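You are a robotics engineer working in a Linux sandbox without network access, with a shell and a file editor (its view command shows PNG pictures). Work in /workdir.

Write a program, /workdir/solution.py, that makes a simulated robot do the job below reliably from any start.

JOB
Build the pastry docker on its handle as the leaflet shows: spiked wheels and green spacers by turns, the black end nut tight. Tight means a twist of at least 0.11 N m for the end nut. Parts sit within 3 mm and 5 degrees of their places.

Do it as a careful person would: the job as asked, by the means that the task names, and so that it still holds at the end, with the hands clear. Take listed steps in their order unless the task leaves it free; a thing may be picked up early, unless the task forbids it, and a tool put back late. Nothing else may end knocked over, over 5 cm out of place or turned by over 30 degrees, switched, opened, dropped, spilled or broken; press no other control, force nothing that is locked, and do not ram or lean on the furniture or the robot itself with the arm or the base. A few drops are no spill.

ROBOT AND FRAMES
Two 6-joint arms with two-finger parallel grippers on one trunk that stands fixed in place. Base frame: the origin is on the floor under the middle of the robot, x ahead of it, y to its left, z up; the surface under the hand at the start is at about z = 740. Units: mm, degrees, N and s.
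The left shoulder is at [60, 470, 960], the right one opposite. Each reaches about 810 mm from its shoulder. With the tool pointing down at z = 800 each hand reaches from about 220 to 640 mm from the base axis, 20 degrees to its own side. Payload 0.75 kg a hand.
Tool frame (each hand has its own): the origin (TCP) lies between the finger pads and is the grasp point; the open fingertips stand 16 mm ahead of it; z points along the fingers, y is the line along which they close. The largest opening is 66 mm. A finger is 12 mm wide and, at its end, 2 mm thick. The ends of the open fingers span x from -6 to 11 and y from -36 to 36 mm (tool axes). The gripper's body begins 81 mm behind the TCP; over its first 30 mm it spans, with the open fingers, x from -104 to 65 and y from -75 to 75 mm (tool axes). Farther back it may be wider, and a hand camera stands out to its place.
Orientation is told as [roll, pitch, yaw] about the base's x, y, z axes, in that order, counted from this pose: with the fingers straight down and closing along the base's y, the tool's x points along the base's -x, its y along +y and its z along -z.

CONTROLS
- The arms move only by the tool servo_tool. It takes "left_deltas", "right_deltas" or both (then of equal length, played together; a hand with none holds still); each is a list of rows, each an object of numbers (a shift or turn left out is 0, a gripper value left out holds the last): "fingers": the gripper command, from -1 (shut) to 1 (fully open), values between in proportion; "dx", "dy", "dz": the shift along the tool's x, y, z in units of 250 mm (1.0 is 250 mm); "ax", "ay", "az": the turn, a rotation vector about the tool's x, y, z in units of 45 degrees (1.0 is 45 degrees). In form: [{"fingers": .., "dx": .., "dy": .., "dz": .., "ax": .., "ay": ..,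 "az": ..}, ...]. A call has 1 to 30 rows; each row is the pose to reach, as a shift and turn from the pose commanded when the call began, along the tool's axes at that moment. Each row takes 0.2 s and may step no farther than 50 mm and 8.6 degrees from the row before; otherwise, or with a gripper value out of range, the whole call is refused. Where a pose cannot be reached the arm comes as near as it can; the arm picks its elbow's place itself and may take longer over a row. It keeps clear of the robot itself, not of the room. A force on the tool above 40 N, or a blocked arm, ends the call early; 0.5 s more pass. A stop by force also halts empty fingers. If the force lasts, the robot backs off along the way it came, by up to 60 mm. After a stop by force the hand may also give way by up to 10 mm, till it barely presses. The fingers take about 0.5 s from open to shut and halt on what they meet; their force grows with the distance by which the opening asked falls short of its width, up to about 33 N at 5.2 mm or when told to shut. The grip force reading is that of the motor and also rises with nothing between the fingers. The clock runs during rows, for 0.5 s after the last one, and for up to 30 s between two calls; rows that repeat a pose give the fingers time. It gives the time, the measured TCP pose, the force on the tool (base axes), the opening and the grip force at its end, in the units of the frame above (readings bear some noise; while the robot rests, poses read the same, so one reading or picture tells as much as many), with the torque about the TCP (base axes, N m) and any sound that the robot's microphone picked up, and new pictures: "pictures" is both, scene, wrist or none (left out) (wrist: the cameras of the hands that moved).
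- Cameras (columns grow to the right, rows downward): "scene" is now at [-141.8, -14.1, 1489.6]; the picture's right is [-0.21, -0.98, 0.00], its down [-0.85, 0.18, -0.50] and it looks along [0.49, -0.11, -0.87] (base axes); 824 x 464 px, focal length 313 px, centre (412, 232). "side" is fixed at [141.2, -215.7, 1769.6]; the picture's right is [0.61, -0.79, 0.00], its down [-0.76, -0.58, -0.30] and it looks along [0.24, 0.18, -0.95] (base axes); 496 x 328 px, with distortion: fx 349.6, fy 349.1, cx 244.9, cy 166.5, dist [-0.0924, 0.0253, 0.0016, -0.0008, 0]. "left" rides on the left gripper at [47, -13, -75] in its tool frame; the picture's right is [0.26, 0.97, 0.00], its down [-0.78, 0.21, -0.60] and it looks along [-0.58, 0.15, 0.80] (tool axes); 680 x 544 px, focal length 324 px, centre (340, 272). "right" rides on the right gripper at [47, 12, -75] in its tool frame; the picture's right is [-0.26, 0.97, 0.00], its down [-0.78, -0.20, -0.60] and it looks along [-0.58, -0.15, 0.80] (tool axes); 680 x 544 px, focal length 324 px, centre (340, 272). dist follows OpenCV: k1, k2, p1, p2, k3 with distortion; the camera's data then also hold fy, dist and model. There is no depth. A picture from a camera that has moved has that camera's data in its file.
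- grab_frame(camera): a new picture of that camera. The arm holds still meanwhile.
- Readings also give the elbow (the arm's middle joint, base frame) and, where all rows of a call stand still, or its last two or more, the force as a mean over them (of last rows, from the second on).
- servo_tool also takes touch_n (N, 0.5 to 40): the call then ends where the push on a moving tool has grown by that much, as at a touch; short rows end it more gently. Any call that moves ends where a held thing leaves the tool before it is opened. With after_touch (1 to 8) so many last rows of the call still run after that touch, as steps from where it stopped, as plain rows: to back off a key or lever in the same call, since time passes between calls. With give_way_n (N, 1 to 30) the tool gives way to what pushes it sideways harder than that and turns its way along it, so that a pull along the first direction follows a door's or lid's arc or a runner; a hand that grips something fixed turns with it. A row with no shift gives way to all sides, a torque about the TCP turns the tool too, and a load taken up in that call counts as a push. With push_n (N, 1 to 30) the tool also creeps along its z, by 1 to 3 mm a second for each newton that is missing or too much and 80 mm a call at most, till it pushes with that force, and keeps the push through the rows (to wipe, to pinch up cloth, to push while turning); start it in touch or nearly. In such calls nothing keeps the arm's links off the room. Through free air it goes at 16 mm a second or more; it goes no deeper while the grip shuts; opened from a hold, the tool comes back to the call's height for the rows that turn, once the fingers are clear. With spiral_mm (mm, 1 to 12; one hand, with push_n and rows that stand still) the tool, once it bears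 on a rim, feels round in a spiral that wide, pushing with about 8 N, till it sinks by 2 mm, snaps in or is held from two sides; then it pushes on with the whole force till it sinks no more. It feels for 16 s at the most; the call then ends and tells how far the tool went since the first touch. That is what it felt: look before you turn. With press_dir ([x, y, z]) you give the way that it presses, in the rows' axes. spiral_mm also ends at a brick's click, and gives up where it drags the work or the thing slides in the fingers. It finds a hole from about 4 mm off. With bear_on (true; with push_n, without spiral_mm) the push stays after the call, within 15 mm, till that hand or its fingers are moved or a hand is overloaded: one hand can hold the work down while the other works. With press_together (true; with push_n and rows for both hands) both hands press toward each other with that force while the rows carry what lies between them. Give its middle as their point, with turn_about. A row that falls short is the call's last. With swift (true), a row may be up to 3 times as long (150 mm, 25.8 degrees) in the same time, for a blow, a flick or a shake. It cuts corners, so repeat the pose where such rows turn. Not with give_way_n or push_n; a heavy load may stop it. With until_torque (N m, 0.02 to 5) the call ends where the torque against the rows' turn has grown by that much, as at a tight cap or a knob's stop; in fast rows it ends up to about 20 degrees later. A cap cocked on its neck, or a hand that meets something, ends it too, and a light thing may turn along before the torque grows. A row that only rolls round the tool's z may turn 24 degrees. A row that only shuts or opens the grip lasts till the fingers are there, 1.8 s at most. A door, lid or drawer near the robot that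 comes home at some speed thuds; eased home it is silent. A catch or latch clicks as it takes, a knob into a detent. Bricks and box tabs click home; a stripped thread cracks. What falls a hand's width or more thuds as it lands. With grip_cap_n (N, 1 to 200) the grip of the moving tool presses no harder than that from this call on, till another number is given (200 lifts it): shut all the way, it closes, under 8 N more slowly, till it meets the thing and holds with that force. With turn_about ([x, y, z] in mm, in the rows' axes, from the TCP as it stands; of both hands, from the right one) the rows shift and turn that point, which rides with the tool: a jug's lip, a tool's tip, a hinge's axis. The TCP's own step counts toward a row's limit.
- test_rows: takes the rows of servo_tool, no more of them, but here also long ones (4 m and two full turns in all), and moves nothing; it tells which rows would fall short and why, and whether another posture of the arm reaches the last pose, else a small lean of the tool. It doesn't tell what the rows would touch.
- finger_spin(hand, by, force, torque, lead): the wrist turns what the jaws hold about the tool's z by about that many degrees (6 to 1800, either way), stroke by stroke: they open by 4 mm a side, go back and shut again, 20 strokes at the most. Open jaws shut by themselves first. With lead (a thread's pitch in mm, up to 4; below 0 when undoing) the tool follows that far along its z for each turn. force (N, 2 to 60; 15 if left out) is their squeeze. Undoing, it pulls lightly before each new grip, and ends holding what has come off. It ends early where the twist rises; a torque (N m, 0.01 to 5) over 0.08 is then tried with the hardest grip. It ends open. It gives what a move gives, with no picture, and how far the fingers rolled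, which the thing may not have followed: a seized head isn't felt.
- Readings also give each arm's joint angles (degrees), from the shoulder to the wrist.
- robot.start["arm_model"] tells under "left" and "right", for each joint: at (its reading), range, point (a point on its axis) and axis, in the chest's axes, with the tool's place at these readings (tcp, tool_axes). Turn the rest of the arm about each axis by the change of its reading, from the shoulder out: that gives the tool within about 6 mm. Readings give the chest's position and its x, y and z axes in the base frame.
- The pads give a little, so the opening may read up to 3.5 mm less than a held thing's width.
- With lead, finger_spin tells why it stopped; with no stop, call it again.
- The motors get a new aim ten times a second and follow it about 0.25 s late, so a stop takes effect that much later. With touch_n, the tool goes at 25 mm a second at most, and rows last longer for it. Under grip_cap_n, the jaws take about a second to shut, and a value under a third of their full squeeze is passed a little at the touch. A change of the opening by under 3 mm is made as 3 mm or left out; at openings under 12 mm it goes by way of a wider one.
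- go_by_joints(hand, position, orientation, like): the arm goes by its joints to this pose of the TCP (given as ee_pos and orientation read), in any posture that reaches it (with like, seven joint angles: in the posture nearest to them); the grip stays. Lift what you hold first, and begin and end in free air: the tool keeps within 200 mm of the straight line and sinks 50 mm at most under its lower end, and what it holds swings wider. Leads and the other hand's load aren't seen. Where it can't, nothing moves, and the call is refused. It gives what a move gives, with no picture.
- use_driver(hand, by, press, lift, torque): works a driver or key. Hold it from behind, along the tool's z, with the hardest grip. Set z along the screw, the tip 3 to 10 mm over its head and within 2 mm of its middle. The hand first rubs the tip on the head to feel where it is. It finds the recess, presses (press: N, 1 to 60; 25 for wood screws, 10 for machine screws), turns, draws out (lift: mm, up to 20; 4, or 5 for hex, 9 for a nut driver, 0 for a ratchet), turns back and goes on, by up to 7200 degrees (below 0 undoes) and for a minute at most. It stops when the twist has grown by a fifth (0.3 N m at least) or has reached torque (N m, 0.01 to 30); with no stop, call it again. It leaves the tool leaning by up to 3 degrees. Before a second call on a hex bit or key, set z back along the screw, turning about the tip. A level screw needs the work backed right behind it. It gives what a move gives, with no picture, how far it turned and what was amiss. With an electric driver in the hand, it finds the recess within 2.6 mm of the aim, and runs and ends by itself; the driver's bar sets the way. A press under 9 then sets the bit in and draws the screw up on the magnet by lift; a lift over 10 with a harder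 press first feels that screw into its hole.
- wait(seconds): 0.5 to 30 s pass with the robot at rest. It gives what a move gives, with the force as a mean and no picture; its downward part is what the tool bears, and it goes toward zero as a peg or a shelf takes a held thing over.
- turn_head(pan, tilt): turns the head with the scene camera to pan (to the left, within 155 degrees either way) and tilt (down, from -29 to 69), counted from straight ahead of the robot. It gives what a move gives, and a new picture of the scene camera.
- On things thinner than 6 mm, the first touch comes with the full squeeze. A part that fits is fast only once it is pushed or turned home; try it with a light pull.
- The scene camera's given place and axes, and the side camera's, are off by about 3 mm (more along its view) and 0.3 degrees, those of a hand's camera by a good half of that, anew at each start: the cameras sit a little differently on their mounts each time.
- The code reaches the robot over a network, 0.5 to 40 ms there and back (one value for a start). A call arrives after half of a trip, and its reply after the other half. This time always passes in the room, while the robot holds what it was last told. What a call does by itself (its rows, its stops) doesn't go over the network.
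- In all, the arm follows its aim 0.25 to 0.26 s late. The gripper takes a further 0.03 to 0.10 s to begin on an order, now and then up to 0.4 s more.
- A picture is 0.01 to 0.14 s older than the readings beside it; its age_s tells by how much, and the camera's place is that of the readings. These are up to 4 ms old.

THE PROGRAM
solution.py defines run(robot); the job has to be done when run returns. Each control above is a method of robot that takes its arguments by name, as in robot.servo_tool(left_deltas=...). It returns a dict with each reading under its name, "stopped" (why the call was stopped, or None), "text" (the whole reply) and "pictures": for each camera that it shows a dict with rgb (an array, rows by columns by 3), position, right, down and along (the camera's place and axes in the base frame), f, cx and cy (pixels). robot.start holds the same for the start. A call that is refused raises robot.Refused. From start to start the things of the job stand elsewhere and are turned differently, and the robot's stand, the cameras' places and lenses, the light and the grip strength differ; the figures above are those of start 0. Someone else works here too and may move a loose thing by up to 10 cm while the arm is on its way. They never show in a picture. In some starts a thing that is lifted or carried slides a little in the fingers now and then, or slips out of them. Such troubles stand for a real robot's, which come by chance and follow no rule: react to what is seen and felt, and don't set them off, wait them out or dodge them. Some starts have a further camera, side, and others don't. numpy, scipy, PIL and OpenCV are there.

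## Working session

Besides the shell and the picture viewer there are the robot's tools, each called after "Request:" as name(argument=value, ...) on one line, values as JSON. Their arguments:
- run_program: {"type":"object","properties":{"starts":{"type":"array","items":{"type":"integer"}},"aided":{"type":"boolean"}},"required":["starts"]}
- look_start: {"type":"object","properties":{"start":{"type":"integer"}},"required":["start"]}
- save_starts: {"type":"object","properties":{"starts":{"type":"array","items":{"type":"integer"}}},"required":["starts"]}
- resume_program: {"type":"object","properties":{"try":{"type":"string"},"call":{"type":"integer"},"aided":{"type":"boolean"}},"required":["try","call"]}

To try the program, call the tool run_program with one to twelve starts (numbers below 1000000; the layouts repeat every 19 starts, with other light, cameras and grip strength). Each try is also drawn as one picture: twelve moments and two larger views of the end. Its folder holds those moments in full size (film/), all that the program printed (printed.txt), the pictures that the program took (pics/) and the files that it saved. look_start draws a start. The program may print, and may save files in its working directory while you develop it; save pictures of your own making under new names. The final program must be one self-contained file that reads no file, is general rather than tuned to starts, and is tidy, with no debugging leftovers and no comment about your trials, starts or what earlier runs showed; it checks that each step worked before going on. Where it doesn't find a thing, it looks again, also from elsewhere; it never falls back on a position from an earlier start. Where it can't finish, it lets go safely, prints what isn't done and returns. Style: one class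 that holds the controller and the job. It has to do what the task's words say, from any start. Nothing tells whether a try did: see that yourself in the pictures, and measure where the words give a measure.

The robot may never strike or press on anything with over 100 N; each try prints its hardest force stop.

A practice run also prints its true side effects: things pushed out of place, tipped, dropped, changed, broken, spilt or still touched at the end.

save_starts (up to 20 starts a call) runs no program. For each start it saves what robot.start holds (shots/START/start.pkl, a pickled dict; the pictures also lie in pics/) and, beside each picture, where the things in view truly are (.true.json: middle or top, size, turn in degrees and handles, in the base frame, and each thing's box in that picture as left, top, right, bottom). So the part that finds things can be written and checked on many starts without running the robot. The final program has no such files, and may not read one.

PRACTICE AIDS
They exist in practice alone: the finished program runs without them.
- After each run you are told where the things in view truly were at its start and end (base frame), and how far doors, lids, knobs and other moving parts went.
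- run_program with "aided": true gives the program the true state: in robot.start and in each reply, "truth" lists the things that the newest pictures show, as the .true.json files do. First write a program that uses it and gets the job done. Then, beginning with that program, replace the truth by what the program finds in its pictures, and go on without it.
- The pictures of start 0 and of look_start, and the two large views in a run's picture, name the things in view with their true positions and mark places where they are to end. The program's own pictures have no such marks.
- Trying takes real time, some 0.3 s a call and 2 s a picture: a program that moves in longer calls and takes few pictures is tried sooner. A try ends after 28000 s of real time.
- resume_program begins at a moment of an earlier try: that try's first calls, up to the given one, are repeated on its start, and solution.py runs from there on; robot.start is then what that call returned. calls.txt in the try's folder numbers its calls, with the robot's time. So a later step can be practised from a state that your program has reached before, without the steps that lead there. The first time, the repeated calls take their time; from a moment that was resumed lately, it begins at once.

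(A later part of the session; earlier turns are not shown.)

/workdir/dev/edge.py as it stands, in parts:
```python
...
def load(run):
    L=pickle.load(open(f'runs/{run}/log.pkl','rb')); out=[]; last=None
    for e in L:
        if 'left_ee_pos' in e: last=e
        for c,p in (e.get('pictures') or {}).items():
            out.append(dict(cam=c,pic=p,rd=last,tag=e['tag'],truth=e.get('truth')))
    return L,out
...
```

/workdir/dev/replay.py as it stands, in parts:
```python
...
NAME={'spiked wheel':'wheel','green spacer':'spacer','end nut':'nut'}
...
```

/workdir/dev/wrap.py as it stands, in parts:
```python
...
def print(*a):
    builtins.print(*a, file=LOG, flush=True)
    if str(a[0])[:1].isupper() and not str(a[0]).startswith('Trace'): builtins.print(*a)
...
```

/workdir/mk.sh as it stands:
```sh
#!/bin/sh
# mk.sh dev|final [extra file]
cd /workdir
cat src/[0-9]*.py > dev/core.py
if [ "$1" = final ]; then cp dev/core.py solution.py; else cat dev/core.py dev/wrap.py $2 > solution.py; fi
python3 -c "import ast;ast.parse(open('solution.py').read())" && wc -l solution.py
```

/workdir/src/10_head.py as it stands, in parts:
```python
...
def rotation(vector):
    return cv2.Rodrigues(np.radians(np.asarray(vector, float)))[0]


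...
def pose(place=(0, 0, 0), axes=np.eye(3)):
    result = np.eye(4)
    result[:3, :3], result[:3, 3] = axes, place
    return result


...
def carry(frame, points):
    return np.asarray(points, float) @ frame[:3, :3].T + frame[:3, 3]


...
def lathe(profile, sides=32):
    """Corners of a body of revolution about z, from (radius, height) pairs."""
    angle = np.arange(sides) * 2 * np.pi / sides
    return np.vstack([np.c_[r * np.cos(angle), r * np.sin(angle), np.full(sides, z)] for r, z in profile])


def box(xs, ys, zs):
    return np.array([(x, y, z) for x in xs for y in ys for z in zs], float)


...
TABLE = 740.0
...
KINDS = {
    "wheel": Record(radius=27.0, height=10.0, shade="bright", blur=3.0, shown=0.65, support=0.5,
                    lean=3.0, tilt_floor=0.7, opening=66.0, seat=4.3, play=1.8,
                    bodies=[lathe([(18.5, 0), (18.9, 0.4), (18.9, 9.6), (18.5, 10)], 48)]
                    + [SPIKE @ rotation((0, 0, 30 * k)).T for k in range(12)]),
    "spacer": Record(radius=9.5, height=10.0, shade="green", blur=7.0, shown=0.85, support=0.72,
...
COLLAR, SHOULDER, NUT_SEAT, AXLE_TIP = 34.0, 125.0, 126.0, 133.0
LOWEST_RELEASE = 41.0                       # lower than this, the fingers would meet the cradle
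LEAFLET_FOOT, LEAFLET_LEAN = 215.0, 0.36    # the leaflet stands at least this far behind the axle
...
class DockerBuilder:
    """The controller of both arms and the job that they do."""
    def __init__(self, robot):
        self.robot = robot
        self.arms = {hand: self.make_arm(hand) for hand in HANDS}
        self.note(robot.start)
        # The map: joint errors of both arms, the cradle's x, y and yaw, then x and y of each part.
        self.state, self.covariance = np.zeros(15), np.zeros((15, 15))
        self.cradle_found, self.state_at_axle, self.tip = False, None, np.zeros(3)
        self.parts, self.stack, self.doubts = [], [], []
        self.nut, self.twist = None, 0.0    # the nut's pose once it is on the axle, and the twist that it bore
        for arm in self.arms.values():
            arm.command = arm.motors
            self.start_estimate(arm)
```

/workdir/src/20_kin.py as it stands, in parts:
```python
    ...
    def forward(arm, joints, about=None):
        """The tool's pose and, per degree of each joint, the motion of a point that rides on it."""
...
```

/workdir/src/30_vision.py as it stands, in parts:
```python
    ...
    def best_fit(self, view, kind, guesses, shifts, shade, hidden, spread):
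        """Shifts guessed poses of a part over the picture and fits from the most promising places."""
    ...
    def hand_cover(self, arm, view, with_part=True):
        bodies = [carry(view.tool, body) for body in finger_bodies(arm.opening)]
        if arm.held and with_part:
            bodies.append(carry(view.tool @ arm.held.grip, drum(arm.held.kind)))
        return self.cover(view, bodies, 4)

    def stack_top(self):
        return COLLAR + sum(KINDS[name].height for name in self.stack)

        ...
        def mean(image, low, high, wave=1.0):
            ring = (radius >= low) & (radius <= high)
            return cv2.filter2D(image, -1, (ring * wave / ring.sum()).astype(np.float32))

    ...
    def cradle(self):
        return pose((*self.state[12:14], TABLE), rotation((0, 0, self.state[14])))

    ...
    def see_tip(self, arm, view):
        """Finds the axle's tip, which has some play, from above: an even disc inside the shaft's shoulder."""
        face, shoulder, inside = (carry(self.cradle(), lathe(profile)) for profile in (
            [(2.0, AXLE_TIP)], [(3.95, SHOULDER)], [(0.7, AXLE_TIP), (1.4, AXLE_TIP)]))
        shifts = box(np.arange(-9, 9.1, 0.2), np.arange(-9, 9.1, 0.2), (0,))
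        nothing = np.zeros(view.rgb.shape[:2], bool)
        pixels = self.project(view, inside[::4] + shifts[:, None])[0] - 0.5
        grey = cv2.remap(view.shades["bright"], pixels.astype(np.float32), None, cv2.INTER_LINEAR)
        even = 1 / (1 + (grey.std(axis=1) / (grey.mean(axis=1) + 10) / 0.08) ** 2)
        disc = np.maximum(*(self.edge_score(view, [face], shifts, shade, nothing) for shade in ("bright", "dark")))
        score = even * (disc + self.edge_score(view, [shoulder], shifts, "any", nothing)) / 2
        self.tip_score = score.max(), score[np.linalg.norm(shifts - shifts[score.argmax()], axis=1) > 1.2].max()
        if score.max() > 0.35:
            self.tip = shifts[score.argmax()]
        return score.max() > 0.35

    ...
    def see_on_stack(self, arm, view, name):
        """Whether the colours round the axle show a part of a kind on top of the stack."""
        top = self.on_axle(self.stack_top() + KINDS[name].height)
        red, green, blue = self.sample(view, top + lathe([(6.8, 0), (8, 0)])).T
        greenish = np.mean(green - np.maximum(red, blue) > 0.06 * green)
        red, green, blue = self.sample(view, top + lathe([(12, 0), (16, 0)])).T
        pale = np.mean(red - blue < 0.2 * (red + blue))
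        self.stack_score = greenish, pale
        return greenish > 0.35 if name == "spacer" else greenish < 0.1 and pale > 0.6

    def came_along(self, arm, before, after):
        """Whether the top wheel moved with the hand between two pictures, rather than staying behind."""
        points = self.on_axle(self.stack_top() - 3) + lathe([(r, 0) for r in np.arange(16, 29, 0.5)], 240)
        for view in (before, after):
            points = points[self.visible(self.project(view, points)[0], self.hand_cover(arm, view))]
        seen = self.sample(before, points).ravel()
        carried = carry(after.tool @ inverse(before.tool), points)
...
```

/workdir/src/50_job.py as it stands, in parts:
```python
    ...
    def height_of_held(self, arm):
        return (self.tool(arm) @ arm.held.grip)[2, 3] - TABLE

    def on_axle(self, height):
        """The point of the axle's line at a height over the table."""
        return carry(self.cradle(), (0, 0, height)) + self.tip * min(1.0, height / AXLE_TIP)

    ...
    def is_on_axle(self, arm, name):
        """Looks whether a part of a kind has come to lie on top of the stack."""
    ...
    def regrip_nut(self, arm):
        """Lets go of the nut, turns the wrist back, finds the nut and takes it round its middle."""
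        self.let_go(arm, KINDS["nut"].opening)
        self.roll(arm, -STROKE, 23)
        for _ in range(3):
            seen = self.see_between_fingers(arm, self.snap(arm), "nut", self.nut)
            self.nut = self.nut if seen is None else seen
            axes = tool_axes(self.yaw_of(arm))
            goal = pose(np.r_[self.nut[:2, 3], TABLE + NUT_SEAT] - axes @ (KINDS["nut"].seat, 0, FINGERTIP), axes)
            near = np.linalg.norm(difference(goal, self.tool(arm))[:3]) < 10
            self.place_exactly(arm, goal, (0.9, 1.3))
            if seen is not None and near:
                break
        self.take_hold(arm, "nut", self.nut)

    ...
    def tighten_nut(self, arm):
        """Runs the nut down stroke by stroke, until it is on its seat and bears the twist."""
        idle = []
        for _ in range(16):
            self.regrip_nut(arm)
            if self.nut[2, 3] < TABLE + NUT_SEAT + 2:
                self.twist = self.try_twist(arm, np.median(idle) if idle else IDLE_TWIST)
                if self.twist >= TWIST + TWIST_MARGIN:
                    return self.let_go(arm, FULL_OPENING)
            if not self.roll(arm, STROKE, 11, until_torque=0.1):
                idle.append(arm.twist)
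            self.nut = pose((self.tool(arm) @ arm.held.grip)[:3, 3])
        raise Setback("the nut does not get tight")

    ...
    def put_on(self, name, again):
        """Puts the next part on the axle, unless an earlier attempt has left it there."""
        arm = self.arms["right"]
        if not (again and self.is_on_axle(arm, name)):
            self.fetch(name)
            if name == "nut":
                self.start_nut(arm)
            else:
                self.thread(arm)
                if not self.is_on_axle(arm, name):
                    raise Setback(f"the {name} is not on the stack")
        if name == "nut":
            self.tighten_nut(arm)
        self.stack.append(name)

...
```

```bash
cd /workdir && cat > dev/tr.py <<'EOF'
import pickle,sys,numpy as np
# true poses of the parts at given calls
d=pickle.load(open(f'runs/{sys.argv[1]}/log.pkl','rb'))
N={'spiked wheel':'w','green spacer':'s','end nut':'n','docker handle':'H'}
kinds=sys.argv[2]
for n in map(int,sys.argv[3:]):
    r=[l for l in d['log'] if l[0]==n][0]
    print(n,r[1],' '.join(f"{N[t['name']]}{[round(v) for v in t['centre']]}y{t['yaw']:.0f}t{t.get('tilt')}".replace(' ','') for t in r[3].get('truth') or [] if N.get(t['name'],'?') in kinds))
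EOF
python3 dev/tr.py 023_start27 w 163 167 168 169 170 172 175 200 300 362 363 366 416 417 420 500; grep -n "land ->\|PICK\|Setback\|is_on_axle ->" runs/023_start27/log.txt | sed 's/^[0-9]*://' | cut -c1-100 | head -70; python3 - <<'EOF'
import pickle
d=pickle.load(open('/workdir/runs/023_start27/log.pkl','rb'))
print([l for l in d['log'] if l[0]==163][0][3]['truth'][0])
EOF
```

```text
163 grab_frame w[392,-132,879]y-126t1 w[321,116,745]y-66t0 w[403,-28,745]y-155t0 w[445,96,745]y-104t0 w[521,14,745]y-95t0
167 servo_tool w[356,-131,870]y-126t2 w[321,116,745]y-66t0 w[403,-28,745]y-155t0 w[445,96,745]y-104t0 w[521,14,745]y-95t0
168 servo_tool w[356,-129,799]y-126t8 w[321,116,745]y-66t0 w[403,-28,745]y-155t0 w[445,96,745]y-104t0 w[521,14,745]y-95t0
169 servo_tool w[356,-130,892]y-125t8 w[321,116,745]y-66t0 w[403,-28,745]y-155t0 w[445,96,745]y-104t0 w[521,14,745]y-95t0
170 servo_tool w[286,-18,746]y159t178 w[321,116,745]y-66t0 w[403,-28,745]y-155t0 w[445,96,745]y-104t0 w[521,14,745]y-95t0
172 grab_frame w[286,-18,745]y156t180 w[321,116,745]y-66t0 w[403,-28,745]y-155t0 w[445,96,745]y-104t0 w[521,14,745]y-95t0
175 servo_tool w[286,-18,745]y156t180 w[321,116,745]y-66t0 w[403,-28,745]y-155t0 w[445,96,745]y-104t0 w[521,14,745]y-95t0
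200 servo_tool w[286,-18,745]y156t180 w[321,116,745]y-66t0 w[355,-133,879]y-156t2 w[445,96,745]y-104t0 w[521,14,745]y-95t0
300 servo_tool w[292,-8,745]y157t180 w[353,-133,878]y-66t1 w[300,-41,750]y-156t18 w[445,96,745]y-104t0 w[521,14,745]y-95t0
362 grab_frame w[292,-8,745]y157t180 w[356,-127,779]y-65t1 w[300,-41,750]y-156t18 w[366,-2,781]y-104t0 w[521,14,745]y-95t0
363 servo_tool w[292,-8,745]y157t180 w[356,-127,779]y-65t1 w[300,-41,750]y-156t18 w[422,-4,745]y-103t0 w[521,14,745]y-95t0
366 grab_frame w[292,-8,745]y157t180 w[356,-127,779]y-65t1 w[300,-41,750]y-156t18 w[422,-4,745]y-103t0 w[521,14,745]y-95t0
416 grab_frame w[292,-8,745]y157t180 w[356,-127,779]y-65t1 w[300,-41,750]y-156t18 w[363,-2,778]y-104t1 w[497,-53,745]y-95t0
417 servo_tool w[292,-8,745]y157t180 w[356,-127,779]y-77t0 w[300,-41,750]y-156t18 w[378,-200,745]y-99t0 w[497,-53,745]y-95t0
420 grab_frame w[292,-8,745]y157t180 w[356,-127,779]y-77t0 w[300,-41,750]y-156t18 w[378,-200,745]y-99t0 w[497,-53,745]y-95t0
500 servo_tool w[292,-8,745]y157t180 w[356,-127,779]y-78t1 w[300,-41,750]y-156t18 w[356,-127,799]y-7t1 w[412,-19,745]y-96t0
[22 t=29] PICK wheel [273.8 -19.1] right yaw 10 pitch 0 cost 2
Setback: the wheel does not go on the axle.
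[78 t=95] is_on_axle -> False
[78 t=95] PICK wheel [294.4 -47.4] right yaw 13 pitch 0 cost 2
Setback: the wheel does not go on the axle.
[124 t=151] land -> False
[134 t=160] is_on_axle -> False
[134 t=160] PICK wheel [294.8 -47.7] right yaw 10 pitch 0 cost 2
Setback: the right arm was stopped.
Setback: the wheel slipped out of the right hand.
[176 t=208] is_on_axle -> False
[176 t=208] PICK wheel [407.5 -20.8] right yaw 11 pitch 0 cost 2
Setback: the wheel does not go on the axle.
[221 t=263] land -> False
[232 t=273] is_on_axle -> False
[232 t=273] PICK wheel [289.9 -12.4] right yaw -7 pitch 0 cost 1
[238 t=280] land -> False
Setback: the fingers do not get down beside the wheel.
[246 t=289] is_on_axle -> False
[246 t=289] PICK wheel [290.3 -12.2] right yaw -7 pitch 0 cost 1
[253 t=297] land -> False
Setback: the fingers do not get down beside the wheel.
[260 t=304] is_on_axle -> False
[260 t=304] PICK wheel [318.3 117.7] left yaw 12 pitch 0 cost 37
[278 t=327] PICK wheel [368.5   0.2] right yaw 9 pitch 0 cost 1
[313 t=375] is_on_axle -> True
[313 t=375] PICK spacer [ 416.4 -216.7] right yaw 30 pitch 0 cost 4
[336 t=400] is_on_axle -> True
[336 t=400] PICK wheel [443.8  97.1] left yaw 2 pitch 0 cost 35
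[352 t=421] PICK wheel [369.3   0.8] right yaw 2 pitch 0 cost 0
Setback: the wheel slipped out of the right hand.
[372 t=447] is_on_axle -> False
[372 t=447] PICK wheel [523.5  22.4] left yaw -34 pitch -22 cost 58
Setback: the wheel is not where it was seen.
[387 t=471] is_on_axle -> False
[387 t=471] PICK wheel [424.2   2.5] left yaw -11 pitch -8 cost 46
[405 t=493] PICK wheel [367.3   3.7] right yaw 4 pitch 0 cost 1
Setback: the wheel slipped out of the right hand.
[426 t=522] is_on_axle -> False
[426 t=522] PICK wheel [ 385.1 -193.2] right yaw -83 pitch 0 cost 16
[457 t=558] is_on_axle -> True
[457 t=558] PICK spacer [ 292.9 -208.4] right yaw 0 pitch 0 cost 0
[478 t=580] is_on_axle -> True
[478 t=580] PICK wheel [502.5 -43.5] left yaw -34 pitch -36 cost 69
[501 t=607] PICK wheel [408.8 -10.3] right yaw -17 pitch 0 cost 10
[522 t=635] is_on_axle -> True
[522 t=635] PICK spacer [ 517.7 -292.8] right yaw 135 pitch 0 cost 20
[544 t=664] is_on_axle -> True
[552 t=674] PICK wheel [294.7  -4.7] right yaw -4 pitch 0 cost 1
[561 t=688] land -> False
Setback: the fingers do not get down beside the wheel.
[569 t=696] is_on_axle -> False
[577 t=706] PICK wheel [294.7  -3.9] right yaw -6 pitch 0 cost 1
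[585 t=719] land -> False
Setback: the fingers do not get down beside the wheel.
[593 t=727] is_on_axle -> False
[601 t=737] PICK wheel [293.9   0.7] right yaw -5 pitch 0 cost 1
[610 t=751] land -> False
Setback: the fingers do not get down beside the wheel.
[618 t=759] is_on_axle -> False
[626 t=770] PICK wheel [294.1   6.6] right yaw -5 pitch 0 cost 1
[634 t=782] land -> False
Setback: the fingers do not get down beside the wheel.
[642 t=791] is_on_axle -> False
[650 t=801] PICK wheel [297.2   9.3] right yaw -4 pitch 0 cost 1
[658 t=814] land -> False
Setback: the fingers do not get down beside the wheel.
[666 t=822] is_on_axle -> False
[674 t=832] PICK wheel [294.3  14.6] right yaw 1 pitch 0 cost 0
[684 t=847] land -> False
{'name': 'spiked wheel', 'centre': [392.0, -132.0, 879.0], 'size': [54.0, 54.0, 10.0], 'yaw': -126.0, 'tilt': 1, 'foot_top_z': [873.0, 885.0]}
```

```bash
cd /workdir && cat dev/replay.py | head -60; cat > dev/t39.py <<'EOF'
from replay import *
import glob,re
for run in sorted(glob.glob('runs/'+sys.argv[1]+'*')):
    d=pickle.load(open(run+'/log.pkl','rb')); out=[]; tilts=[]
    for l in d['looks']:
        st=l['state']; arm=st['arms']['right']
        if l['hand']!='right' or not arm.held: continue
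        tool=DockerBuilder.forward(arm,arm.motors+st['state'][arm.errors])[0]; p=(tool@arm.held.grip)[:3,3]+(0,0,KINDS[arm.held.kind].height/2)
        if p[2]<870: continue
        c=[t for t in l['truth'] if NAME.get(t['name'])==arm.held.kind]
        if not c: continue
        t=min(c,key=lambda t:np.linalg.norm(p-t['centre'])); out.append(p[2]-t['centre'][2]); tilts.append(min(t['tilt'],180-t['tilt']))
    txt=open(run+'/log.txt').read()
    tips=np.array([[float(v) for v in m[0].split()][:2]+[float(v) for v in m[1].split()] for m in re.findall(r'tip \[(.*?)\] \w+ \[(.*?)\]',txt)])
    big=[(m[0],m[2],m[3]) for m in re.findall(r'\[(\d+) t=\d+\]   held (\w+) .* change \[(.*?)\] opening (\S+)',txt) if m[1]=='False' or np.abs(np.array(m[2].split(),float)[:3]).max()>1.6]
    print(run[5:],'dz %.1f +- %.1f'%(np.mean(out),np.std(out)),'tilt',np.median(tilts),'tip',tips[:,:2].mean(0),'sd',tips[:,:2].std(0),'score',tips[:,2].min(),np.median(tips[:,2]),'2nd',tips[:,3].max(),[(n,' '.join(c.split()),o) for n,c,o in big][:4])
EOF
python3 dev/t39.py "02[23]"
```

```text
import sys,glob,pickle,copy,time; sys.path.insert(0,'/workdir/dev'); sys.path.insert(0,'/workdir')
from core import *
from PIL import Image
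np.set_printoptions(suppress=True,linewidth=220,precision=2)
NAME={'spiked wheel':'wheel','green spacer':'spacer','end nut':'nut'}
class Fake:
    def __init__(s,start,picture=None,hand=None): s.start=start; s.picture=picture; s.hand=hand
    def grab_frame(s,camera): return {'pictures':{camera:s.picture}}
def load(run):
    d=pickle.load(open(f'/workdir/runs/{run}/log.pkl','rb'))
    files=[f for f in sorted(glob.glob(f'/workdir/runs/{run}/pics/*.png'),key=lambda f:int(f.split('/')[-1].split('_')[0])) if not f.split('/')[-1].startswith('000')]
    files=[f for f in files if 'scene' not in f and 'side' not in f]
    assert len(files)>=len(d['looks']),(len(files),len(d['looks']))
    for l,f in zip(d['looks'],files[len(files)-len(d['looks']):]): l['file']=f
    d['at']={l['n']:l for l in d['looks']}
    return d
def restore(d,l,cls=None):
    if isinstance(l,int): l=d['at'][l]
    b=(cls or DockerBuilder).__new__(cls or DockerBuilder); b.__dict__.update(copy.deepcopy(l['state']))
    b.robot=Fake(d['start'],dict(l['picture'],rgb=np.array(Image.open(l['file']).convert('RGB'))))
    return b,b.arms[l['hand']]
def draw(view,sets,crop=None,scale=3):
    img=cv2.resize(view.rgb.astype(np.uint8),None,fx=scale,fy=scale,interpolation=cv2.INTER_CUBIC)
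    for px,col in sets:
        for p in np.atleast_2d(px): cv2.circle(img,tuple(int(v) for v in np.round(p*scale-0.5)),1,col,-1)
    if crop: img=img[crop[1]*scale:crop[3]*scale,crop[0]*scale:crop[2]*scale]
    return img
def save(imgs,name='/tmp/o.png',cols=None):
    cols=cols or len(imgs); h=max(i.shape[0] for i in imgs); w=max(i.shape[1] for i in imgs)
    out=np.zeros((h*((len(imgs)+cols-1)//cols),w*cols,3),np.uint8)
    for k,i in enumerate(imgs): out[k//cols*h:k//cols*h+i.shape[0],k%cols*w:k%cols*w+i.shape[1]]=i
    Image.fromarray(out).save(name)
022_start28 dz -1.7 +- 0.7 tilt 1.0 tip [-1.36  0.78] sd [0.46 0.97] score 73.0 77.0 2nd 46.0 [('103', '-0.5 -0.3 1.8 0. 0. 0.5', '17.8'), ('200', '-0.3 -0.4 1.9 0.5 -0.4 -0.7', '17.0')]
022_start31 dz -1.0 +- 0.5 tilt 0.5 tip [0.68 0.56] sd [0.29 0.93] score 53.0 81.0 2nd 43.0 []
023_start19 dz -1.5 +- 0.5 tilt 0.5 tip [-2.28  2.74] sd [0.69 0.73] score 41.0 83.5 2nd 48.0 []
023_start20 dz 1.8 +- 4.0 tilt 2.0 tip [-3.7  -3.62] sd [0.58 0.53] score 41.0 48.0 2nd 43.0 [('169', '0. 0. 0. 0. 0. 0.', '49.1'), ('171', '-0.5 -0.2 -5.2 3. -4.9 3.2', '49.1'), ('179', '2.2 -0. -3.6 0.8 1.4 -0.5', '49.0'), ('293', '-0.3 0.3 2.7 -5.2 -0.3 0.1', '50.9')]
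023_start21 dz 2.8 +- 0.5 tilt 1.0 tip [-3.2  -0.88] sd [0.36 1.19] score 67.0 76.5 2nd 43.0 []
023_start22 dz -0.6 +- 0.6 tilt 1.0 tip [-0.34 -0.5 ] sd [0.49 1.69] score 59.0 76.5 2nd 40.0 []
023_start23 dz -0.8 +- 0.8 tilt 1.0 tip [-2.09  1.44] sd [0.85 0.98] score 67.0 77.0 2nd 47.0 [('221', '0.3 -0.3 1.8 5.4 0.8 -0.3', '51.0')]
023_start24 dz -0.7 +- 0.5 tilt 1.0 tip [-1.28  2.2 ] sd [0.51 0.88] score 74.0 81.0 2nd 48.0 []
023_start25 dz -1.7 +- 0.8 tilt 1.0 tip [-0.92  0.14] sd [0.65 1.18] score 76.0 83.5 2nd 45.0 []
023_start26 dz -1.6 +- 0.8 tilt 1.0 tip [-0.51  0.55] sd [0.34 1.51] score 75.0 84.0 2nd 46.0 [('34', '0. 0.5 -2. -4.1 0.5 1.2', '50.9')]
023_start27 dz 4.3 +- 0.6 tilt 1.0 tip [-4.25 -2.29] sd [1.68 1.92] score 41.0 56.0 2nd 51.0 [('64', '0. 0. 0. 0. 0. 0.', '48.5'), ('492', '2. 0.1 -3. 0.6 -0. 0.1', '52.8')]
023_start29 dz 0.6 +- 1.0 tilt 1.0 tip [ 0.84 -1.38] sd [5.18 5.27] score 22.0 33.0 2nd 42.0 [('134', '2. -0.2 0.1 -0.1 -0.1 2.3', '17.4'), ('254', '0. 0. 0. 0. 0. 0.', '51.0'), ('256', '0. 0. 0. 0. 0. 0.', '51.0'), ('258', '0. 0. 0. 0. 0. 0.', '51.0')]
023_start30 dz -1.1 +- 0.3 tilt 1.0 tip [-1.29  1.42] sd [0.55 0.88] score 58.0 84.0 2nd 45.0 [('150', '-0.4 -0.1 1.8 0. 0. 0.1', '16.7'), ('207', '-0.2 -0.2 2.3 0.2 0.1 -0.2', '23.3')]
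023_start32 dz -1.3 +- 0.3 tilt 1.0 tip [-0.36  2.06] sd [0.32 0.78] score 58.0 76.5 2nd 44.0 [('69', '0.2 -0.1 -2.2 0.1 0.8 0.', '51.2')]
```

```bash
cd /workdir && cp -r src /tmp/src_023 && python3 - <<'EOF'
def sub(p,*pairs):
    s=open(p).read()
    for a,b in pairs:
        assert s.count(a)==1,(p,a,s.count(a))
        s=s.replace(a,b)
    open(p,'w').write(s)
sub('src/10_head.py',
 ("LOWEST_RELEASE = 41.0                       # lower than this, the fingers would meet the cradle","LOWEST_RELEASE = 49.0                       # much lower than this, the palm would meet the axle's tip"),
 ("self.cradle_found, self.state_at_axle, self.tip = False, None, np.zeros(3)","self.cradle_found, self.state_at_axle = False, None\n        # How far from its place in the map the right hand finds the axle's foot, and its loose tip from there.\n        self.foot, self.tip, self.tip_sightings = np.zeros(3), np.zeros(3), 0"))
sub('src/30_vision.py',
 ("face, shoulder, inside = (carry(self.cradle(), lathe(profile)) for profile in (","face, shoulder, inside = (carry(self.cradle(), lathe(profile)) + self.foot for profile in ("),
 ("            self.tip = shifts[score.argmax()]\n","            self.tip_sightings += 1\n            self.foot += shifts[score.argmax()] / self.tip_sightings\n            self.tip = shifts[score.argmax()] * (1 - 1 / self.tip_sightings)\n"),
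 ("        self.stack_score = greenish, pale\n","""        self.stack_score = greenish, pale
        if name == "wheel":
            found = self.best_fit(view, KINDS[name], [pose(self.on_axle(self.stack_top()), rotation((0, 0, yaw))) for yaw in range(0, 30, 3)],
                                  box(np.arange(-4, 4.1, 0.5), np.arange(-4, 4.1, 0.5), (0,)), "any", self.hand_cover(arm, view), (3, 3, 5, 1.5, 1.5, 3))
            if found:
                self.stack_score += (found.support, *(found.pose[:3, 3] - self.on_axle(self.stack_top())))
                if found.support > 0.6 and not self.stack:
                    self.foot[2] += found.pose[2, 3] - self.on_axle(self.stack_top())[2]
"""))
sub('src/50_job.py',
 ("return (self.tool(arm) @ arm.held.grip)[2, 3] - TABLE","return (self.tool(arm) @ arm.held.grip)[2, 3] - self.on_axle(0)[2]"),
 ("return carry(self.cradle(), (0, 0, height)) + self.tip *","return carry(self.cradle(), (0, 0, height)) + self.foot + self.tip *"),
 ("np.r_[self.nut[:2, 3], TABLE + NUT_SEAT]","np.r_[self.nut[:2, 3], self.on_axle(NUT_SEAT)[2]]"),
 ("if self.nut[2, 3] < TABLE + NUT_SEAT + 2:","if self.nut[2, 3] < self.on_axle(NUT_SEAT + 2)[2]:"),
 ("if not (again and self.is_on_axle(arm, name)):","if not (again and self.stack and self.is_on_axle(arm, name)):"))
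EOF
cat > dev/edit.py <<'EOF'
def sub(p,*pairs):
    s=open(p).read()
    for a,b in pairs:
        assert s.count(a)==1,(p,a,s.count(a))
        s=s.replace(a,b)
    open(p,'w').write(s)
def between(p,a,b,new):
    s=open(p).read(); assert s.count(a)==1,(a,s.count(a))
    i=s.index(a); j=s.index(b,i) if b else len(s)
    open(p,'w').write(s[:i]+new+s[j:])
EOF
./mk.sh dev
```

```text
1482 solution.py
```

Request:
run_program(starts=[20,21,27,29,30,33,34,35,36,37], aided=true)

```text
start 20: the program ran to its end; ended at 545 s after 421 calls; force stops 0; side effects: none; picture: runs/024_start20/film.png
truly, at the start (base frame, mm): spiked wheel middle [250.0, -32.0, 745.0], turned -128.0 degrees; green spacer middle [291.0, -214.0, 745.0], turned 69.0 degrees; spiked wheel middle [336.0, 144.0, 745.0], turned -43.0 degrees; green spacer middle [339.0, -227.0, 745.0], turned -13.0 degrees; spiked wheel middle [428.0, 4.0, 745.0], turned -111.0 degrees; green spacer middle [510.0, -212.0, 745.0], turned 87.0 degrees; spiked wheel middle [451.0, 118.0, 745.0], turned -16.0 degrees; green spacer middle [238.0, -252.0, 745.0], turned 126.0 degrees; spiked wheel middle [531.0, 45.0, 745.0], turned -87.0 degrees; end nut middle [433.0, -223.0, 748.0], turned -71.0 degrees; docker handle middle [444.0, -118.0, 812.0], turned -95.0 degrees; screw spindle middle [480.0, 350.0, 774.0], turned -95.0 degrees; large thumb nut middle [358.0, 331.0, 748.0], turned -95.0 degrees; spindle block middle [480.0, 350.0, 757.0], turned -95.0 degrees; large thumb nut middle [363.0, 390.0, 748.0], turned -95.0 degrees; docker leaflet middle [715.0, -142.0, 873.0], turned -98.0 degrees
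truly, at the end (base frame, mm): spiked wheel middle [358.0, -111.0, 779.0], turned -96.0 degrees; green spacer middle [358.0, -111.0, 848.0], turned 80.0 degrees; spiked wheel middle [358.0, -111.0, 818.0], turned -37.0 degrees; green spacer middle [358.0, -111.0, 789.0], turned -16.0 degrees; spiked wheel middle [358.0, -111.0, 838.0], turned -95.0 degrees; green spacer middle [358.0, -111.0, 828.0], turned 167.0 degrees; spiked wheel middle [358.0, -111.0, 799.0], turned -6.0 degrees; green spacer middle [358.0, -111.0, 809.0], turned 166.0 degrees; spiked wheel middle [358.0, -111.0, 858.0], turned -66.0 degrees; end nut middle [359.0, -112.0, 874.0], turned 126.0 degrees; large thumb nut middle [358.0, 331.0, 748.0], turned -95.0 degrees; large thumb nut middle [363.0, 390.0, 748.0], turned -95.0 degrees; screw spindle middle [480.0, 350.0, 774.0], turned -95.0 degrees; press bridge middle [319.0, 525.0, 749.0], turned -95.0 degrees; spindle block middle [480.0, 350.0, 757.0], turned -95.0 degrees; wooden tin lid middle [344.0, -532.0, 760.0], turned -95.0 degrees
Setback: the wheel slipped out of the right hand.
Setback: the wheel slipped out of the right hand.
Setback: the wheel slipped out of the right hand.
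The docker is built; its nut bore a twist of 0.19 N m.

start 21: the program ran to its end; ended at 471 s after 367 calls; force stops 0; side effects: none; picture: runs/024_start21/film.png
truly, at the start (base frame, mm): spiked wheel middle [296.0, -36.0, 745.0], turned -126.0 degrees; green spacer middle [298.0, -167.0, 745.0], turned -52.0 degrees; spiked wheel middle [312.0, 86.0, 745.0], turned -66.0 degrees; green spacer middle [396.0, -351.0, 745.0], turned 146.0 degrees; spiked wheel middle [397.0, -31.0, 745.0], turned -52.0 degrees; green spacer middle [352.0, -248.0, 745.0], turned -14.0 degrees; spiked wheel middle [453.0, 63.0, 745.0], turned 112.0 degrees; green spacer middle [398.0, -252.0, 745.0], turned 108.0 degrees; spiked wheel middle [504.0, -44.0, 745.0], turned 39.0 degrees; end nut middle [500.0, -334.0, 748.0], turned 171.0 degrees; docker handle middle [452.0, -156.0, 812.0], turned -95.0 degrees; large thumb nut middle [366.0, 293.0, 748.0], turned -95.0 degrees; screw spindle middle [488.0, 313.0, 774.0], turned -95.0 degrees; large thumb nut middle [371.0, 353.0, 748.0], turned -95.0 degrees; spindle block middle [488.0, 313.0, 757.0], turned -95.0 degrees; docker leaflet middle [688.0, -130.0, 873.0], turned -92.0 degrees
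truly, at the end (base frame, mm): spiked wheel middle [367.0, -148.0, 799.0], turned -127.0 degrees; green spacer middle [367.0, -148.0, 848.0], turned -30.0 degrees; spiked wheel middle [367.0, -148.0, 838.0], turned -69.0 degrees; green spacer middle [367.0, -148.0, 828.0], turned 156.0 degrees; spiked wheel middle [367.0, -148.0, 779.0], turned -37.0 degrees; green spacer middle [367.0, -148.0, 789.0], turned -12.0 degrees; spiked wheel middle [367.0, -148.0, 818.0], turned 111.0 degrees; green spacer middle [367.0, -148.0, 809.0], turned 119.0 degrees; spiked wheel middle [367.0, -149.0, 858.0], turned 53.0 degrees; end nut middle [368.0, -149.0, 874.0], turned 63.0 degrees; large thumb nut middle [371.0, 353.0, 748.0], turned -95.0 degrees; large thumb nut middle [366.0, 293.0, 748.0], turned -95.0 degrees; press bridge middle [328.0, 487.0, 749.0], turned -95.0 degrees; screw spindle middle [488.0, 313.0, 774.0], turned -95.0 degrees; docker handle middle [451.0, -156.0, 812.0], turned -95.0 degrees; spindle block middle [488.0, 313.0, 757.0], turned -95.0 degrees
Setback: the spacer is not where it was seen.
The docker is built; its nut bore a twist of 0.21 N m.

start 27: the program ran to its end; ended at 503 s after 390 calls; force stops 0; side effects: none; picture: runs/024_start27/film.png
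truly, at the start (base frame, mm): spiked wheel middle [273.0, -23.0, 745.0], turned -127.0 degrees; green spacer middle [284.0, -213.0, 745.0], turned 36.0 degrees; spiked wheel middle [321.0, 116.0, 745.0], turned -66.0 degrees; green spacer middle [218.0, -242.0, 745.0], turned -149.0 degrees; spiked wheel middle [403.0, -28.0, 745.0], turned -155.0 degrees; green spacer middle [411.0, -214.0, 745.0], turned 145.0 degrees; spiked wheel middle [445.0, 96.0, 745.0], turned -104.0 degrees; green spacer middle [508.0, -284.0, 745.0], turned -135.0 degrees; spiked wheel middle [521.0, 14.0, 745.0], turned -95.0 degrees; end nut middle [490.0, -228.0, 748.0], turned 23.0 degrees; docker handle middle [439.0, -136.0, 812.0], turned -96.0 degrees; screw spindle middle [483.0, 332.0, 774.0], turned -96.0 degrees; large thumb nut middle [361.0, 314.0, 748.0], turned -96.0 degrees; spindle block middle [483.0, 332.0, 757.0], turned -96.0 degrees; large thumb nut middle [367.0, 374.0, 748.0], turned -96.0 degrees; press bridge middle [326.0, 509.0, 749.0], turned -96.0 degrees
truly, at the end (base frame, mm): spiked wheel middle [356.0, -127.0, 779.0], turned -126.0 degrees; green spacer middle [356.0, -127.0, 809.0], turned 46.0 degrees; spiked wheel middle [356.0, -126.0, 838.0], turned -38.0 degrees; green spacer middle [356.0, -126.0, 848.0], turned -141.0 degrees; spiked wheel middle [356.0, -127.0, 799.0], turned -155.0 degrees; spiked wheel middle [356.0, -127.0, 818.0], turned -96.0 degrees; green spacer middle [356.0, -126.0, 828.0], turned 9.0 degrees; spiked wheel middle [356.0, -126.0, 858.0], turned -97.0 degrees; end nut middle [356.0, -126.0, 874.0], turned -172.0 degrees; large thumb nut middle [361.0, 314.0, 748.0], turned -96.0 degrees; large thumb nut middle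 [367.0, 374.0, 748.0], turned -96.0 degrees; screw spindle middle [483.0, 332.0, 774.0], turned -96.0 degrees; press bridge middle [326.0, 509.0, 749.0], turned -96.0 degrees; spindle block middle [483.0, 332.0, 757.0], turned -96.0 degrees; wooden tin lid middle [332.0, -549.0, 760.0], turned -96.0 degrees; docker handle middle [440.0, -136.0, 812.0], turned -96.0 degrees
Setback: the spacer is not on the stack.
Setback: the wheel slipped out of the left hand.
The docker is built; its nut bore a twist of 0.21 N m.

start 29: the program ran to its end; ended at 453 s after 351 calls; force stops 0; side effects: none; picture: runs/024_start29/film.png
truly, at the start (base frame, mm): spiked wheel middle [272.0, -117.0, 745.0], turned -86.0 degrees; green spacer middle [429.0, -253.0, 745.0], turned 176.0 degrees; spiked wheel middle [314.0, 108.0, 745.0], turned -180.0 degrees; green spacer middle [374.0, -278.0, 745.0], turned 39.0 degrees; spiked wheel middle [417.0, -52.0, 745.0], turned 17.0 degrees; green spacer middle [355.0, -219.0, 745.0], turned 63.0 degrees; spiked wheel middle [438.0, 97.0, 745.0], turned 66.0 degrees; green spacer middle [530.0, -330.0, 745.0], turned 127.0 degrees; spiked wheel middle [539.0, 13.0, 745.0], turned 110.0 degrees; end nut middle [535.0, -227.0, 748.0], turned 121.0 degrees; docker handle middle [454.0, -124.0, 812.0], turned -85.0 degrees; large thumb nut middle [292.0, 304.0, 748.0], turned -85.0 degrees; screw spindle middle [409.0, 344.0, 774.0], turned -85.0 degrees; large thumb nut middle [287.0, 364.0, 748.0], turned -85.0 degrees; spindle block middle [409.0, 344.0, 757.0], turned -85.0 degrees
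truly, at the end (base frame, mm): spiked wheel middle [369.0, -130.0, 799.0], turned -82.0 degrees; spiked wheel middle [369.0, -130.0, 838.0], turned -134.0 degrees; green spacer middle [369.0, -130.0, 809.0], turned 62.0 degrees; spiked wheel middle [369.0, -130.0, 779.0], turned 101.0 degrees; spiked wheel middle [369.0, -130.0, 818.0], turned 100.0 degrees; green spacer middle [369.0, -130.0, 848.0], turned 176.0 degrees; spiked wheel middle [369.0, -129.0, 858.0], turned 132.0 degrees; end nut middle [369.0, -130.0, 874.0], turned -121.0 degrees; large thumb nut middle [287.0, 364.0, 748.0], turned -85.0 degrees; screw spindle middle [409.0, 344.0, 774.0], turned -85.0 degrees; large thumb nut middle [292.0, 304.0, 748.0], turned -85.0 degrees; spindle block middle [409.0, 344.0, 757.0], turned -85.0 degrees; press bridge middle [221.0, 488.0, 749.0], turned -85.0 degrees; press stand middle [354.0, 520.0, 820.0], turned -85.0 degrees; docker handle middle [453.0, -123.0, 812.0], turned -85.0 degrees; wooden tin lid middle [427.0, -549.0, 760.0], turned -85.0 degrees
The docker is built; its nut bore a twist of 0.37 N m.

start 30: the program ran to its end; ended at 444 s after 319 calls; force stops 0; side effects: none; picture: runs/024_start30/film.png
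truly, at the start (base frame, mm): spiked wheel middle [286.0, -159.0, 745.0], turned -113.0 degrees; green spacer middle [461.0, -404.0, 745.0], turned 140.0 degrees; spiked wheel middle [227.0, 3.0, 745.0], turned -152.0 degrees; green spacer middle [443.0, -308.0, 745.0], turned -6.0 degrees; spiked wheel middle [371.0, -75.0, 745.0], turned -23.0 degrees; green spacer middle [368.0, -303.0, 745.0], turned 68.0 degrees; spiked wheel middle [426.0, 63.0, 745.0], turned -165.0 degrees; green spacer middle [533.0, -394.0, 745.0], turned 43.0 degrees; spiked wheel middle [473.0, -82.0, 745.0], turned -45.0 degrees; end nut middle [504.0, -283.0, 748.0], turned -19.0 degrees; screw spindle middle [409.0, 239.0, 774.0], turned -86.0 degrees; large thumb nut middle [291.0, 202.0, 748.0], turned -86.0 degrees; spindle block middle [409.0, 239.0, 757.0], turned -86.0 degrees; docker handle middle [441.0, -229.0, 812.0], turned -86.0 degrees; large thumb nut middle [287.0, 262.0, 748.0], turned -86.0 degrees; docker leaflet middle [689.0, -138.0, 873.0], turned -84.0 degrees
truly, at the end (base frame, mm): spiked wheel middle [355.0, -234.0, 818.0], turned -86.0 degrees; green spacer middle [355.0, -234.0, 828.0], turned 160.0 degrees; spiked wheel middle [355.0, -234.0, 858.0], turned -147.0 degrees; green spacer middle [356.0, -234.0, 809.0], turned -48.0 degrees; spiked wheel middle [355.0, -234.0, 779.0], turned 4.0 degrees; green spacer middle [356.0, -234.0, 789.0], turned 169.0 degrees; spiked wheel middle [355.0, -234.0, 838.0], turned -146.0 degrees; green spacer middle [355.0, -234.0, 848.0], turned -165.0 degrees; spiked wheel middle [355.0, -234.0, 799.0], turned -26.0 degrees; end nut middle [356.0, -234.0, 874.0], turned -178.0 degrees; press bridge middle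 [224.0, 388.0, 749.0], turned -86.0 degrees; large thumb nut middle [287.0, 262.0, 748.0], turned -86.0 degrees; press stand middle [358.0, 417.0, 820.0], turned -86.0 degrees; screw spindle middle [409.0, 239.0, 774.0], turned -86.0 degrees; large thumb nut middle [291.0, 202.0, 748.0], turned -86.0 degrees; docker handle middle [440.0, -229.0, 812.0], turned -87.0 degrees
The docker is built; its nut bore a twist of 0.23 N m.

start 33: the program ran to its end; ended at 428 s after 323 calls; force stops 0; side effects: none; picture: runs/024_start33/film.png
truly, at the start (base frame, mm): spiked wheel middle [282.0, -85.0, 745.0], turned -73.0 degrees; green spacer middle [327.0, -242.0, 745.0], turned 60.0 degrees; spiked wheel middle [368.0, 7.0, 745.0], turned -89.0 degrees; green spacer middle [383.0, -289.0, 745.0], turned -11.0 degrees; spiked wheel middle [422.0, -81.0, 745.0], turned -51.0 degrees; green spacer middle [472.0, -259.0, 745.0], turned -163.0 degrees; spiked wheel middle [396.0, 110.0, 745.0], turned 33.0 degrees; green spacer middle [396.0, -411.0, 745.0], turned -27.0 degrees; spiked wheel middle [455.0, 28.0, 745.0], turned -180.0 degrees; end nut middle [519.0, -271.0, 748.0], turned -40.0 degrees; docker handle middle [472.0, -178.0, 812.0], turned -87.0 degrees; large thumb nut middle [327.0, 256.0, 748.0], turned -87.0 degrees; screw spindle middle [446.0, 292.0, 774.0], turned -87.0 degrees; large thumb nut middle [325.0, 316.0, 748.0], turned -87.0 degrees; spindle block middle [446.0, 292.0, 757.0], turned -87.0 degrees
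truly, at the end (base frame, mm): spiked wheel middle [388.0, -182.0, 818.0], turned -56.0 degrees; green spacer middle [389.0, -182.0, 789.0], turned 79.0 degrees; spiked wheel middle [388.0, -181.0, 799.0], turned -56.0 degrees; green spacer middle [388.0, -182.0, 809.0], turned 4.0 degrees; spiked wheel middle [389.0, -182.0, 779.0], turned -26.0 degrees; green spacer middle [388.0, -182.0, 848.0], turned -92.0 degrees; spiked wheel middle [388.0, -182.0, 838.0], turned 65.0 degrees; green spacer middle [388.0, -182.0, 828.0], turned -5.0 degrees; spiked wheel middle [388.0, -182.0, 858.0], turned -172.0 degrees; end nut middle [389.0, -182.0, 874.0], turned -151.0 degrees; large thumb nut middle [325.0, 316.0, 748.0], turned -87.0 degrees; large thumb nut middle [327.0, 256.0, 748.0], turned -87.0 degrees; press bridge middle [264.0, 443.0, 749.0], turned -87.0 degrees; screw spindle middle [446.0, 292.0, 774.0], turned -87.0 degrees; press stand middle [398.0, 469.0, 820.0], turned -87.0 degrees; spindle block middle [446.0, 292.0, 757.0], turned -87.0 degrees
The docker is built; its nut bore a twist of 0.17 N m.

start 34: the program ran to its end; ended at 419 s after 320 calls; force stops 0; side effects: none; picture: runs/024_start34/film.png
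truly, at the start (base frame, mm): spiked wheel middle [283.0, -83.0, 745.0], turned -107.0 degrees; green spacer middle [371.0, -270.0, 745.0], turned -149.0 degrees; spiked wheel middle [290.0, 58.0, 745.0], turned -58.0 degrees; green spacer middle [346.0, -227.0, 745.0], turned -120.0 degrees; spiked wheel middle [405.0, -11.0, 745.0], turned -175.0 degrees; green spacer middle [474.0, -63.0, 745.0], turned -154.0 degrees; spiked wheel middle [489.0, 168.0, 745.0], turned 14.0 degrees; green spacer middle [250.0, -210.0, 745.0], turned -148.0 degrees; spiked wheel middle [496.0, 1.0, 745.0], turned 123.0 degrees; end nut middle [473.0, -250.0, 748.0], turned -34.0 degrees; docker handle middle [444.0, -133.0, 812.0], turned -94.0 degrees; screw spindle middle [470.0, 336.0, 774.0], turned -94.0 degrees; large thumb nut middle [348.0, 314.0, 748.0], turned -94.0 degrees; spindle block middle [470.0, 336.0, 757.0], turned -94.0 degrees; large thumb nut middle [352.0, 374.0, 748.0], turned -94.0 degrees; press stand middle [441.0, 518.0, 820.0], turned -94.0 degrees
truly, at the end (base frame, mm): spiked wheel middle [359.0, -127.0, 779.0], turned -94.0 degrees; spiked wheel middle [359.0, -126.0, 818.0], turned -33.0 degrees; green spacer middle [359.0, -127.0, 789.0], turned -108.0 degrees; spiked wheel middle [359.0, -127.0, 799.0], turned -153.0 degrees; green spacer middle [359.0, -126.0, 848.0], turned -55.0 degrees; spiked wheel middle [359.0, -126.0, 838.0], turned 26.0 degrees; green spacer middle [359.0, -126.0, 828.0], turned -121.0 degrees; spiked wheel middle [359.0, -126.0, 858.0], turned 116.0 degrees; end nut middle [359.0, -126.0, 874.0], turned 178.0 degrees; large thumb nut middle [348.0, 314.0, 748.0], turned -94.0 degrees; large thumb nut middle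 [352.0, 374.0, 748.0], turned -94.0 degrees; screw spindle middle [470.0, 336.0, 774.0], turned -94.0 degrees; press bridge middle [305.0, 507.0, 749.0], turned -94.0 degrees; spindle block middle [470.0, 336.0, 757.0], turned -94.0 degrees; wooden tin lid middle [354.0, -549.0, 760.0], turned -94.0 degrees; press stand middle [441.0, 518.0, 820.0], turned -94.0 degrees
The docker is built; its nut bore a twist of 0.24 N m.

start 35: the program ran to its end; ended at 480 s after 363 calls; force stops 0; side effects: none; picture: runs/024_start35/film.png
truly, at the start (base frame, mm): spiked wheel middle [268.0, -102.0, 745.0], turned -61.0 degrees; green spacer middle [379.0, -249.0, 745.0], turned 115.0 degrees; spiked wheel middle [319.0, 71.0, 745.0], turned -76.0 degrees; green spacer middle [301.0, -260.0, 745.0], turned -94.0 degrees; spiked wheel middle [400.0, -19.0, 745.0], turned 97.0 degrees; green spacer middle [496.0, -350.0, 745.0], turned 146.0 degrees; spiked wheel middle [550.0, 107.0, 745.0], turned -26.0 degrees; green spacer middle [290.0, -349.0, 745.0], turned -22.0 degrees; spiked wheel middle [520.0, 8.0, 745.0], turned 7.0 degrees; end nut middle [485.0, -227.0, 748.0], turned 22.0 degrees; docker handle middle [462.0, -135.0, 812.0], turned -94.0 degrees; large thumb nut middle [366.0, 312.0, 748.0], turned -94.0 degrees; screw spindle middle [487.0, 334.0, 774.0], turned -94.0 degrees; large thumb nut middle [370.0, 372.0, 748.0], turned -94.0 degrees
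truly, at the end (base frame, mm): spiked wheel middle [376.0, -129.0, 799.0], turned -57.0 degrees; green spacer middle [376.0, -129.0, 789.0], turned 123.0 degrees; spiked wheel middle [376.0, -128.0, 838.0], turned -59.0 degrees; green spacer middle [376.0, -128.0, 848.0], turned -62.0 degrees; spiked wheel middle [376.0, -129.0, 779.0], turned 115.0 degrees; green spacer middle [376.0, -129.0, 809.0], turned -162.0 degrees; spiked wheel middle [376.0, -128.0, 818.0], turned 2.0 degrees; green spacer middle [376.0, -128.0, 828.0], turned 4.0 degrees; spiked wheel middle [377.0, -128.0, 858.0], turned 42.0 degrees; end nut middle [377.0, -128.0, 874.0], turned -178.0 degrees; large thumb nut middle [366.0, 312.0, 748.0], turned -94.0 degrees; large thumb nut middle [370.0, 372.0, 748.0], turned -94.0 degrees; screw spindle middle [487.0, 334.0, 774.0], turned -94.0 degrees; press bridge middle [323.0, 505.0, 749.0], turned -94.0 degrees; spindle block middle [487.0, 334.0, 757.0], turned -94.0 degrees; wooden tin lid middle [371.0, -551.0, 760.0], turned -94.0 degrees
Setback: the wheel is not where it was seen.
The docker is built; its nut bore a twist of 0.17 N m.

start 36: the program ran to its end; ended at 519 s after 390 calls; force stops 0; side effects: none; picture: runs/024_start36/film.png
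truly, at the start (base frame, mm): spiked wheel middle [429.0, 5.0, 745.0], turned -102.0 degrees; green spacer middle [264.0, -258.0, 745.0], turned 178.0 degrees; spiked wheel middle [289.0, 14.0, 745.0], turned -47.0 degrees; green spacer middle [453.0, -381.0, 745.0], turned 76.0 degrees; spiked wheel middle [398.0, -77.0, 745.0], turned 50.0 degrees; green spacer middle [466.0, -313.0, 745.0], turned 160.0 degrees; spiked wheel middle [373.0, 107.0, 745.0], turned 87.0 degrees; green spacer middle [299.0, -370.0, 745.0], turned -125.0 degrees; spiked wheel middle [514.0, -49.0, 745.0], turned 53.0 degrees; end nut middle [480.0, -246.0, 748.0], turned 56.0 degrees; docker handle middle [447.0, -155.0, 812.0], turned -96.0 degrees; large thumb nut middle [370.0, 296.0, 748.0], turned -96.0 degrees; screw spindle middle [493.0, 313.0, 774.0], turned -96.0 degrees; large thumb nut middle [376.0, 355.0, 748.0], turned -96.0 degrees; spindle block middle [493.0, 313.0, 757.0], turned -96.0 degrees; docker leaflet middle [709.0, -215.0, 873.0], turned -93.0 degrees
truly, at the end (base frame, mm): spiked wheel middle [362.0, -148.0, 838.0], turned -156.0 degrees; green spacer middle [362.0, -148.0, 848.0], turned 96.0 degrees; spiked wheel middle [362.0, -147.0, 799.0], turned -62.0 degrees; green spacer middle [362.0, -147.0, 789.0], turned 71.0 degrees; spiked wheel middle [362.0, -147.0, 779.0], turned 128.0 degrees; green spacer middle [362.0, -147.0, 809.0], turned 153.0 degrees; spiked wheel middle [362.0, -147.0, 818.0], turned 33.0 degrees; green spacer middle [362.0, -148.0, 828.0], turned -172.0 degrees; spiked wheel middle [362.0, -148.0, 858.0], turned -5.0 degrees; end nut middle [362.0, -148.0, 874.0], turned -143.0 degrees; large thumb nut middle [376.0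, 355.0, 748.0], turned -96.0 degrees; large thumb nut middle [370.0, 296.0, 748.0], turned -96.0 degrees; press bridge middle [335.0, 490.0, 749.0], turned -96.0 degrees; screw spindle middle [493.0, 313.0, 774.0], turned -96.0 degrees; docker handle middle [446.0, -155.0, 812.0], turned -95.0 degrees; spindle block middle [493.0, 313.0, 757.0], turned -96.0 degrees
Setback: the handle's cradle is not where it was seen.
The docker is built; its nut bore a twist of 0.18 N m.

start 37: the program ran to its end; ended at 491 s after 358 calls; force stops 0; side effects: none; picture: runs/024_start37/film.png
truly, at the start (base frame, mm): spiked wheel middle [283.0, -48.0, 745.0], turned -73.0 degrees; green spacer middle [328.0, -119.0, 745.0], turned -22.0 degrees; spiked wheel middle [331.0, 96.0, 745.0], turned -77.0 degrees; green spacer middle [512.0, -324.0, 745.0], turned -54.0 degrees; spiked wheel middle [423.0, 70.0, 745.0], turned -61.0 degrees; green spacer middle [464.0, -187.0, 745.0], turned 32.0 degrees; spiked wheel middle [476.0, 215.0, 745.0], turned 6.0 degrees; green spacer middle [423.0, -230.0, 745.0], turned 93.0 degrees; spiked wheel middle [576.0, 24.0, 745.0], turned 30.0 degrees; end nut middle [526.0, -212.0, 748.0], turned -120.0 degrees; screw spindle middle [441.0, 379.0, 774.0], turned -86.0 degrees; large thumb nut middle [323.0, 342.0, 748.0], turned -86.0 degrees; spindle block middle [441.0, 379.0, 757.0], turned -86.0 degrees; docker handle middle [475.0, -89.0, 812.0], turned -86.0 degrees; large thumb nut middle [319.0, 402.0, 748.0], turned -86.0 degrees
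truly, at the end (base frame, mm): spiked wheel middle [390.0, -94.0, 779.0], turned -60.0 degrees; spiked wheel middle [390.0, -94.0, 799.0], turned -62.0 degrees; green spacer middle [390.0, -94.0, 809.0], turned -40.0 degrees; spiked wheel middle [390.0, -94.0, 818.0], turned -62.0 degrees; green spacer middle [390.0, -94.0, 828.0], turned 15.0 degrees; spiked wheel middle [390.0, -94.0, 838.0], turned 30.0 degrees; green spacer middle [390.0, -93.0, 848.0], turned 155.0 degrees; spiked wheel middle [390.0, -93.0, 858.0], turned -173.0 degrees; end nut middle [390.0, -93.0, 874.0], turned 89.0 degrees; large thumb nut middle [323.0, 342.0, 748.0], turned -86.0 degrees; large thumb nut middle [319.0, 402.0, 748.0], turned -86.0 degrees; screw spindle middle [441.0, 379.0, 774.0], turned -86.0 degrees; spindle block middle [441.0, 379.0, 757.0], turned -86.0 degrees; press bridge middle [256.0, 528.0, 749.0], turned -86.0 degrees; wooden tin lid middle [438.0, -514.0, 760.0], turned -86.0 degrees; press stand middle [389.0, 557.0, 820.0], turned -86.0 degrees
The docker is built; its nut bore a twist of 0.20 N m.
```

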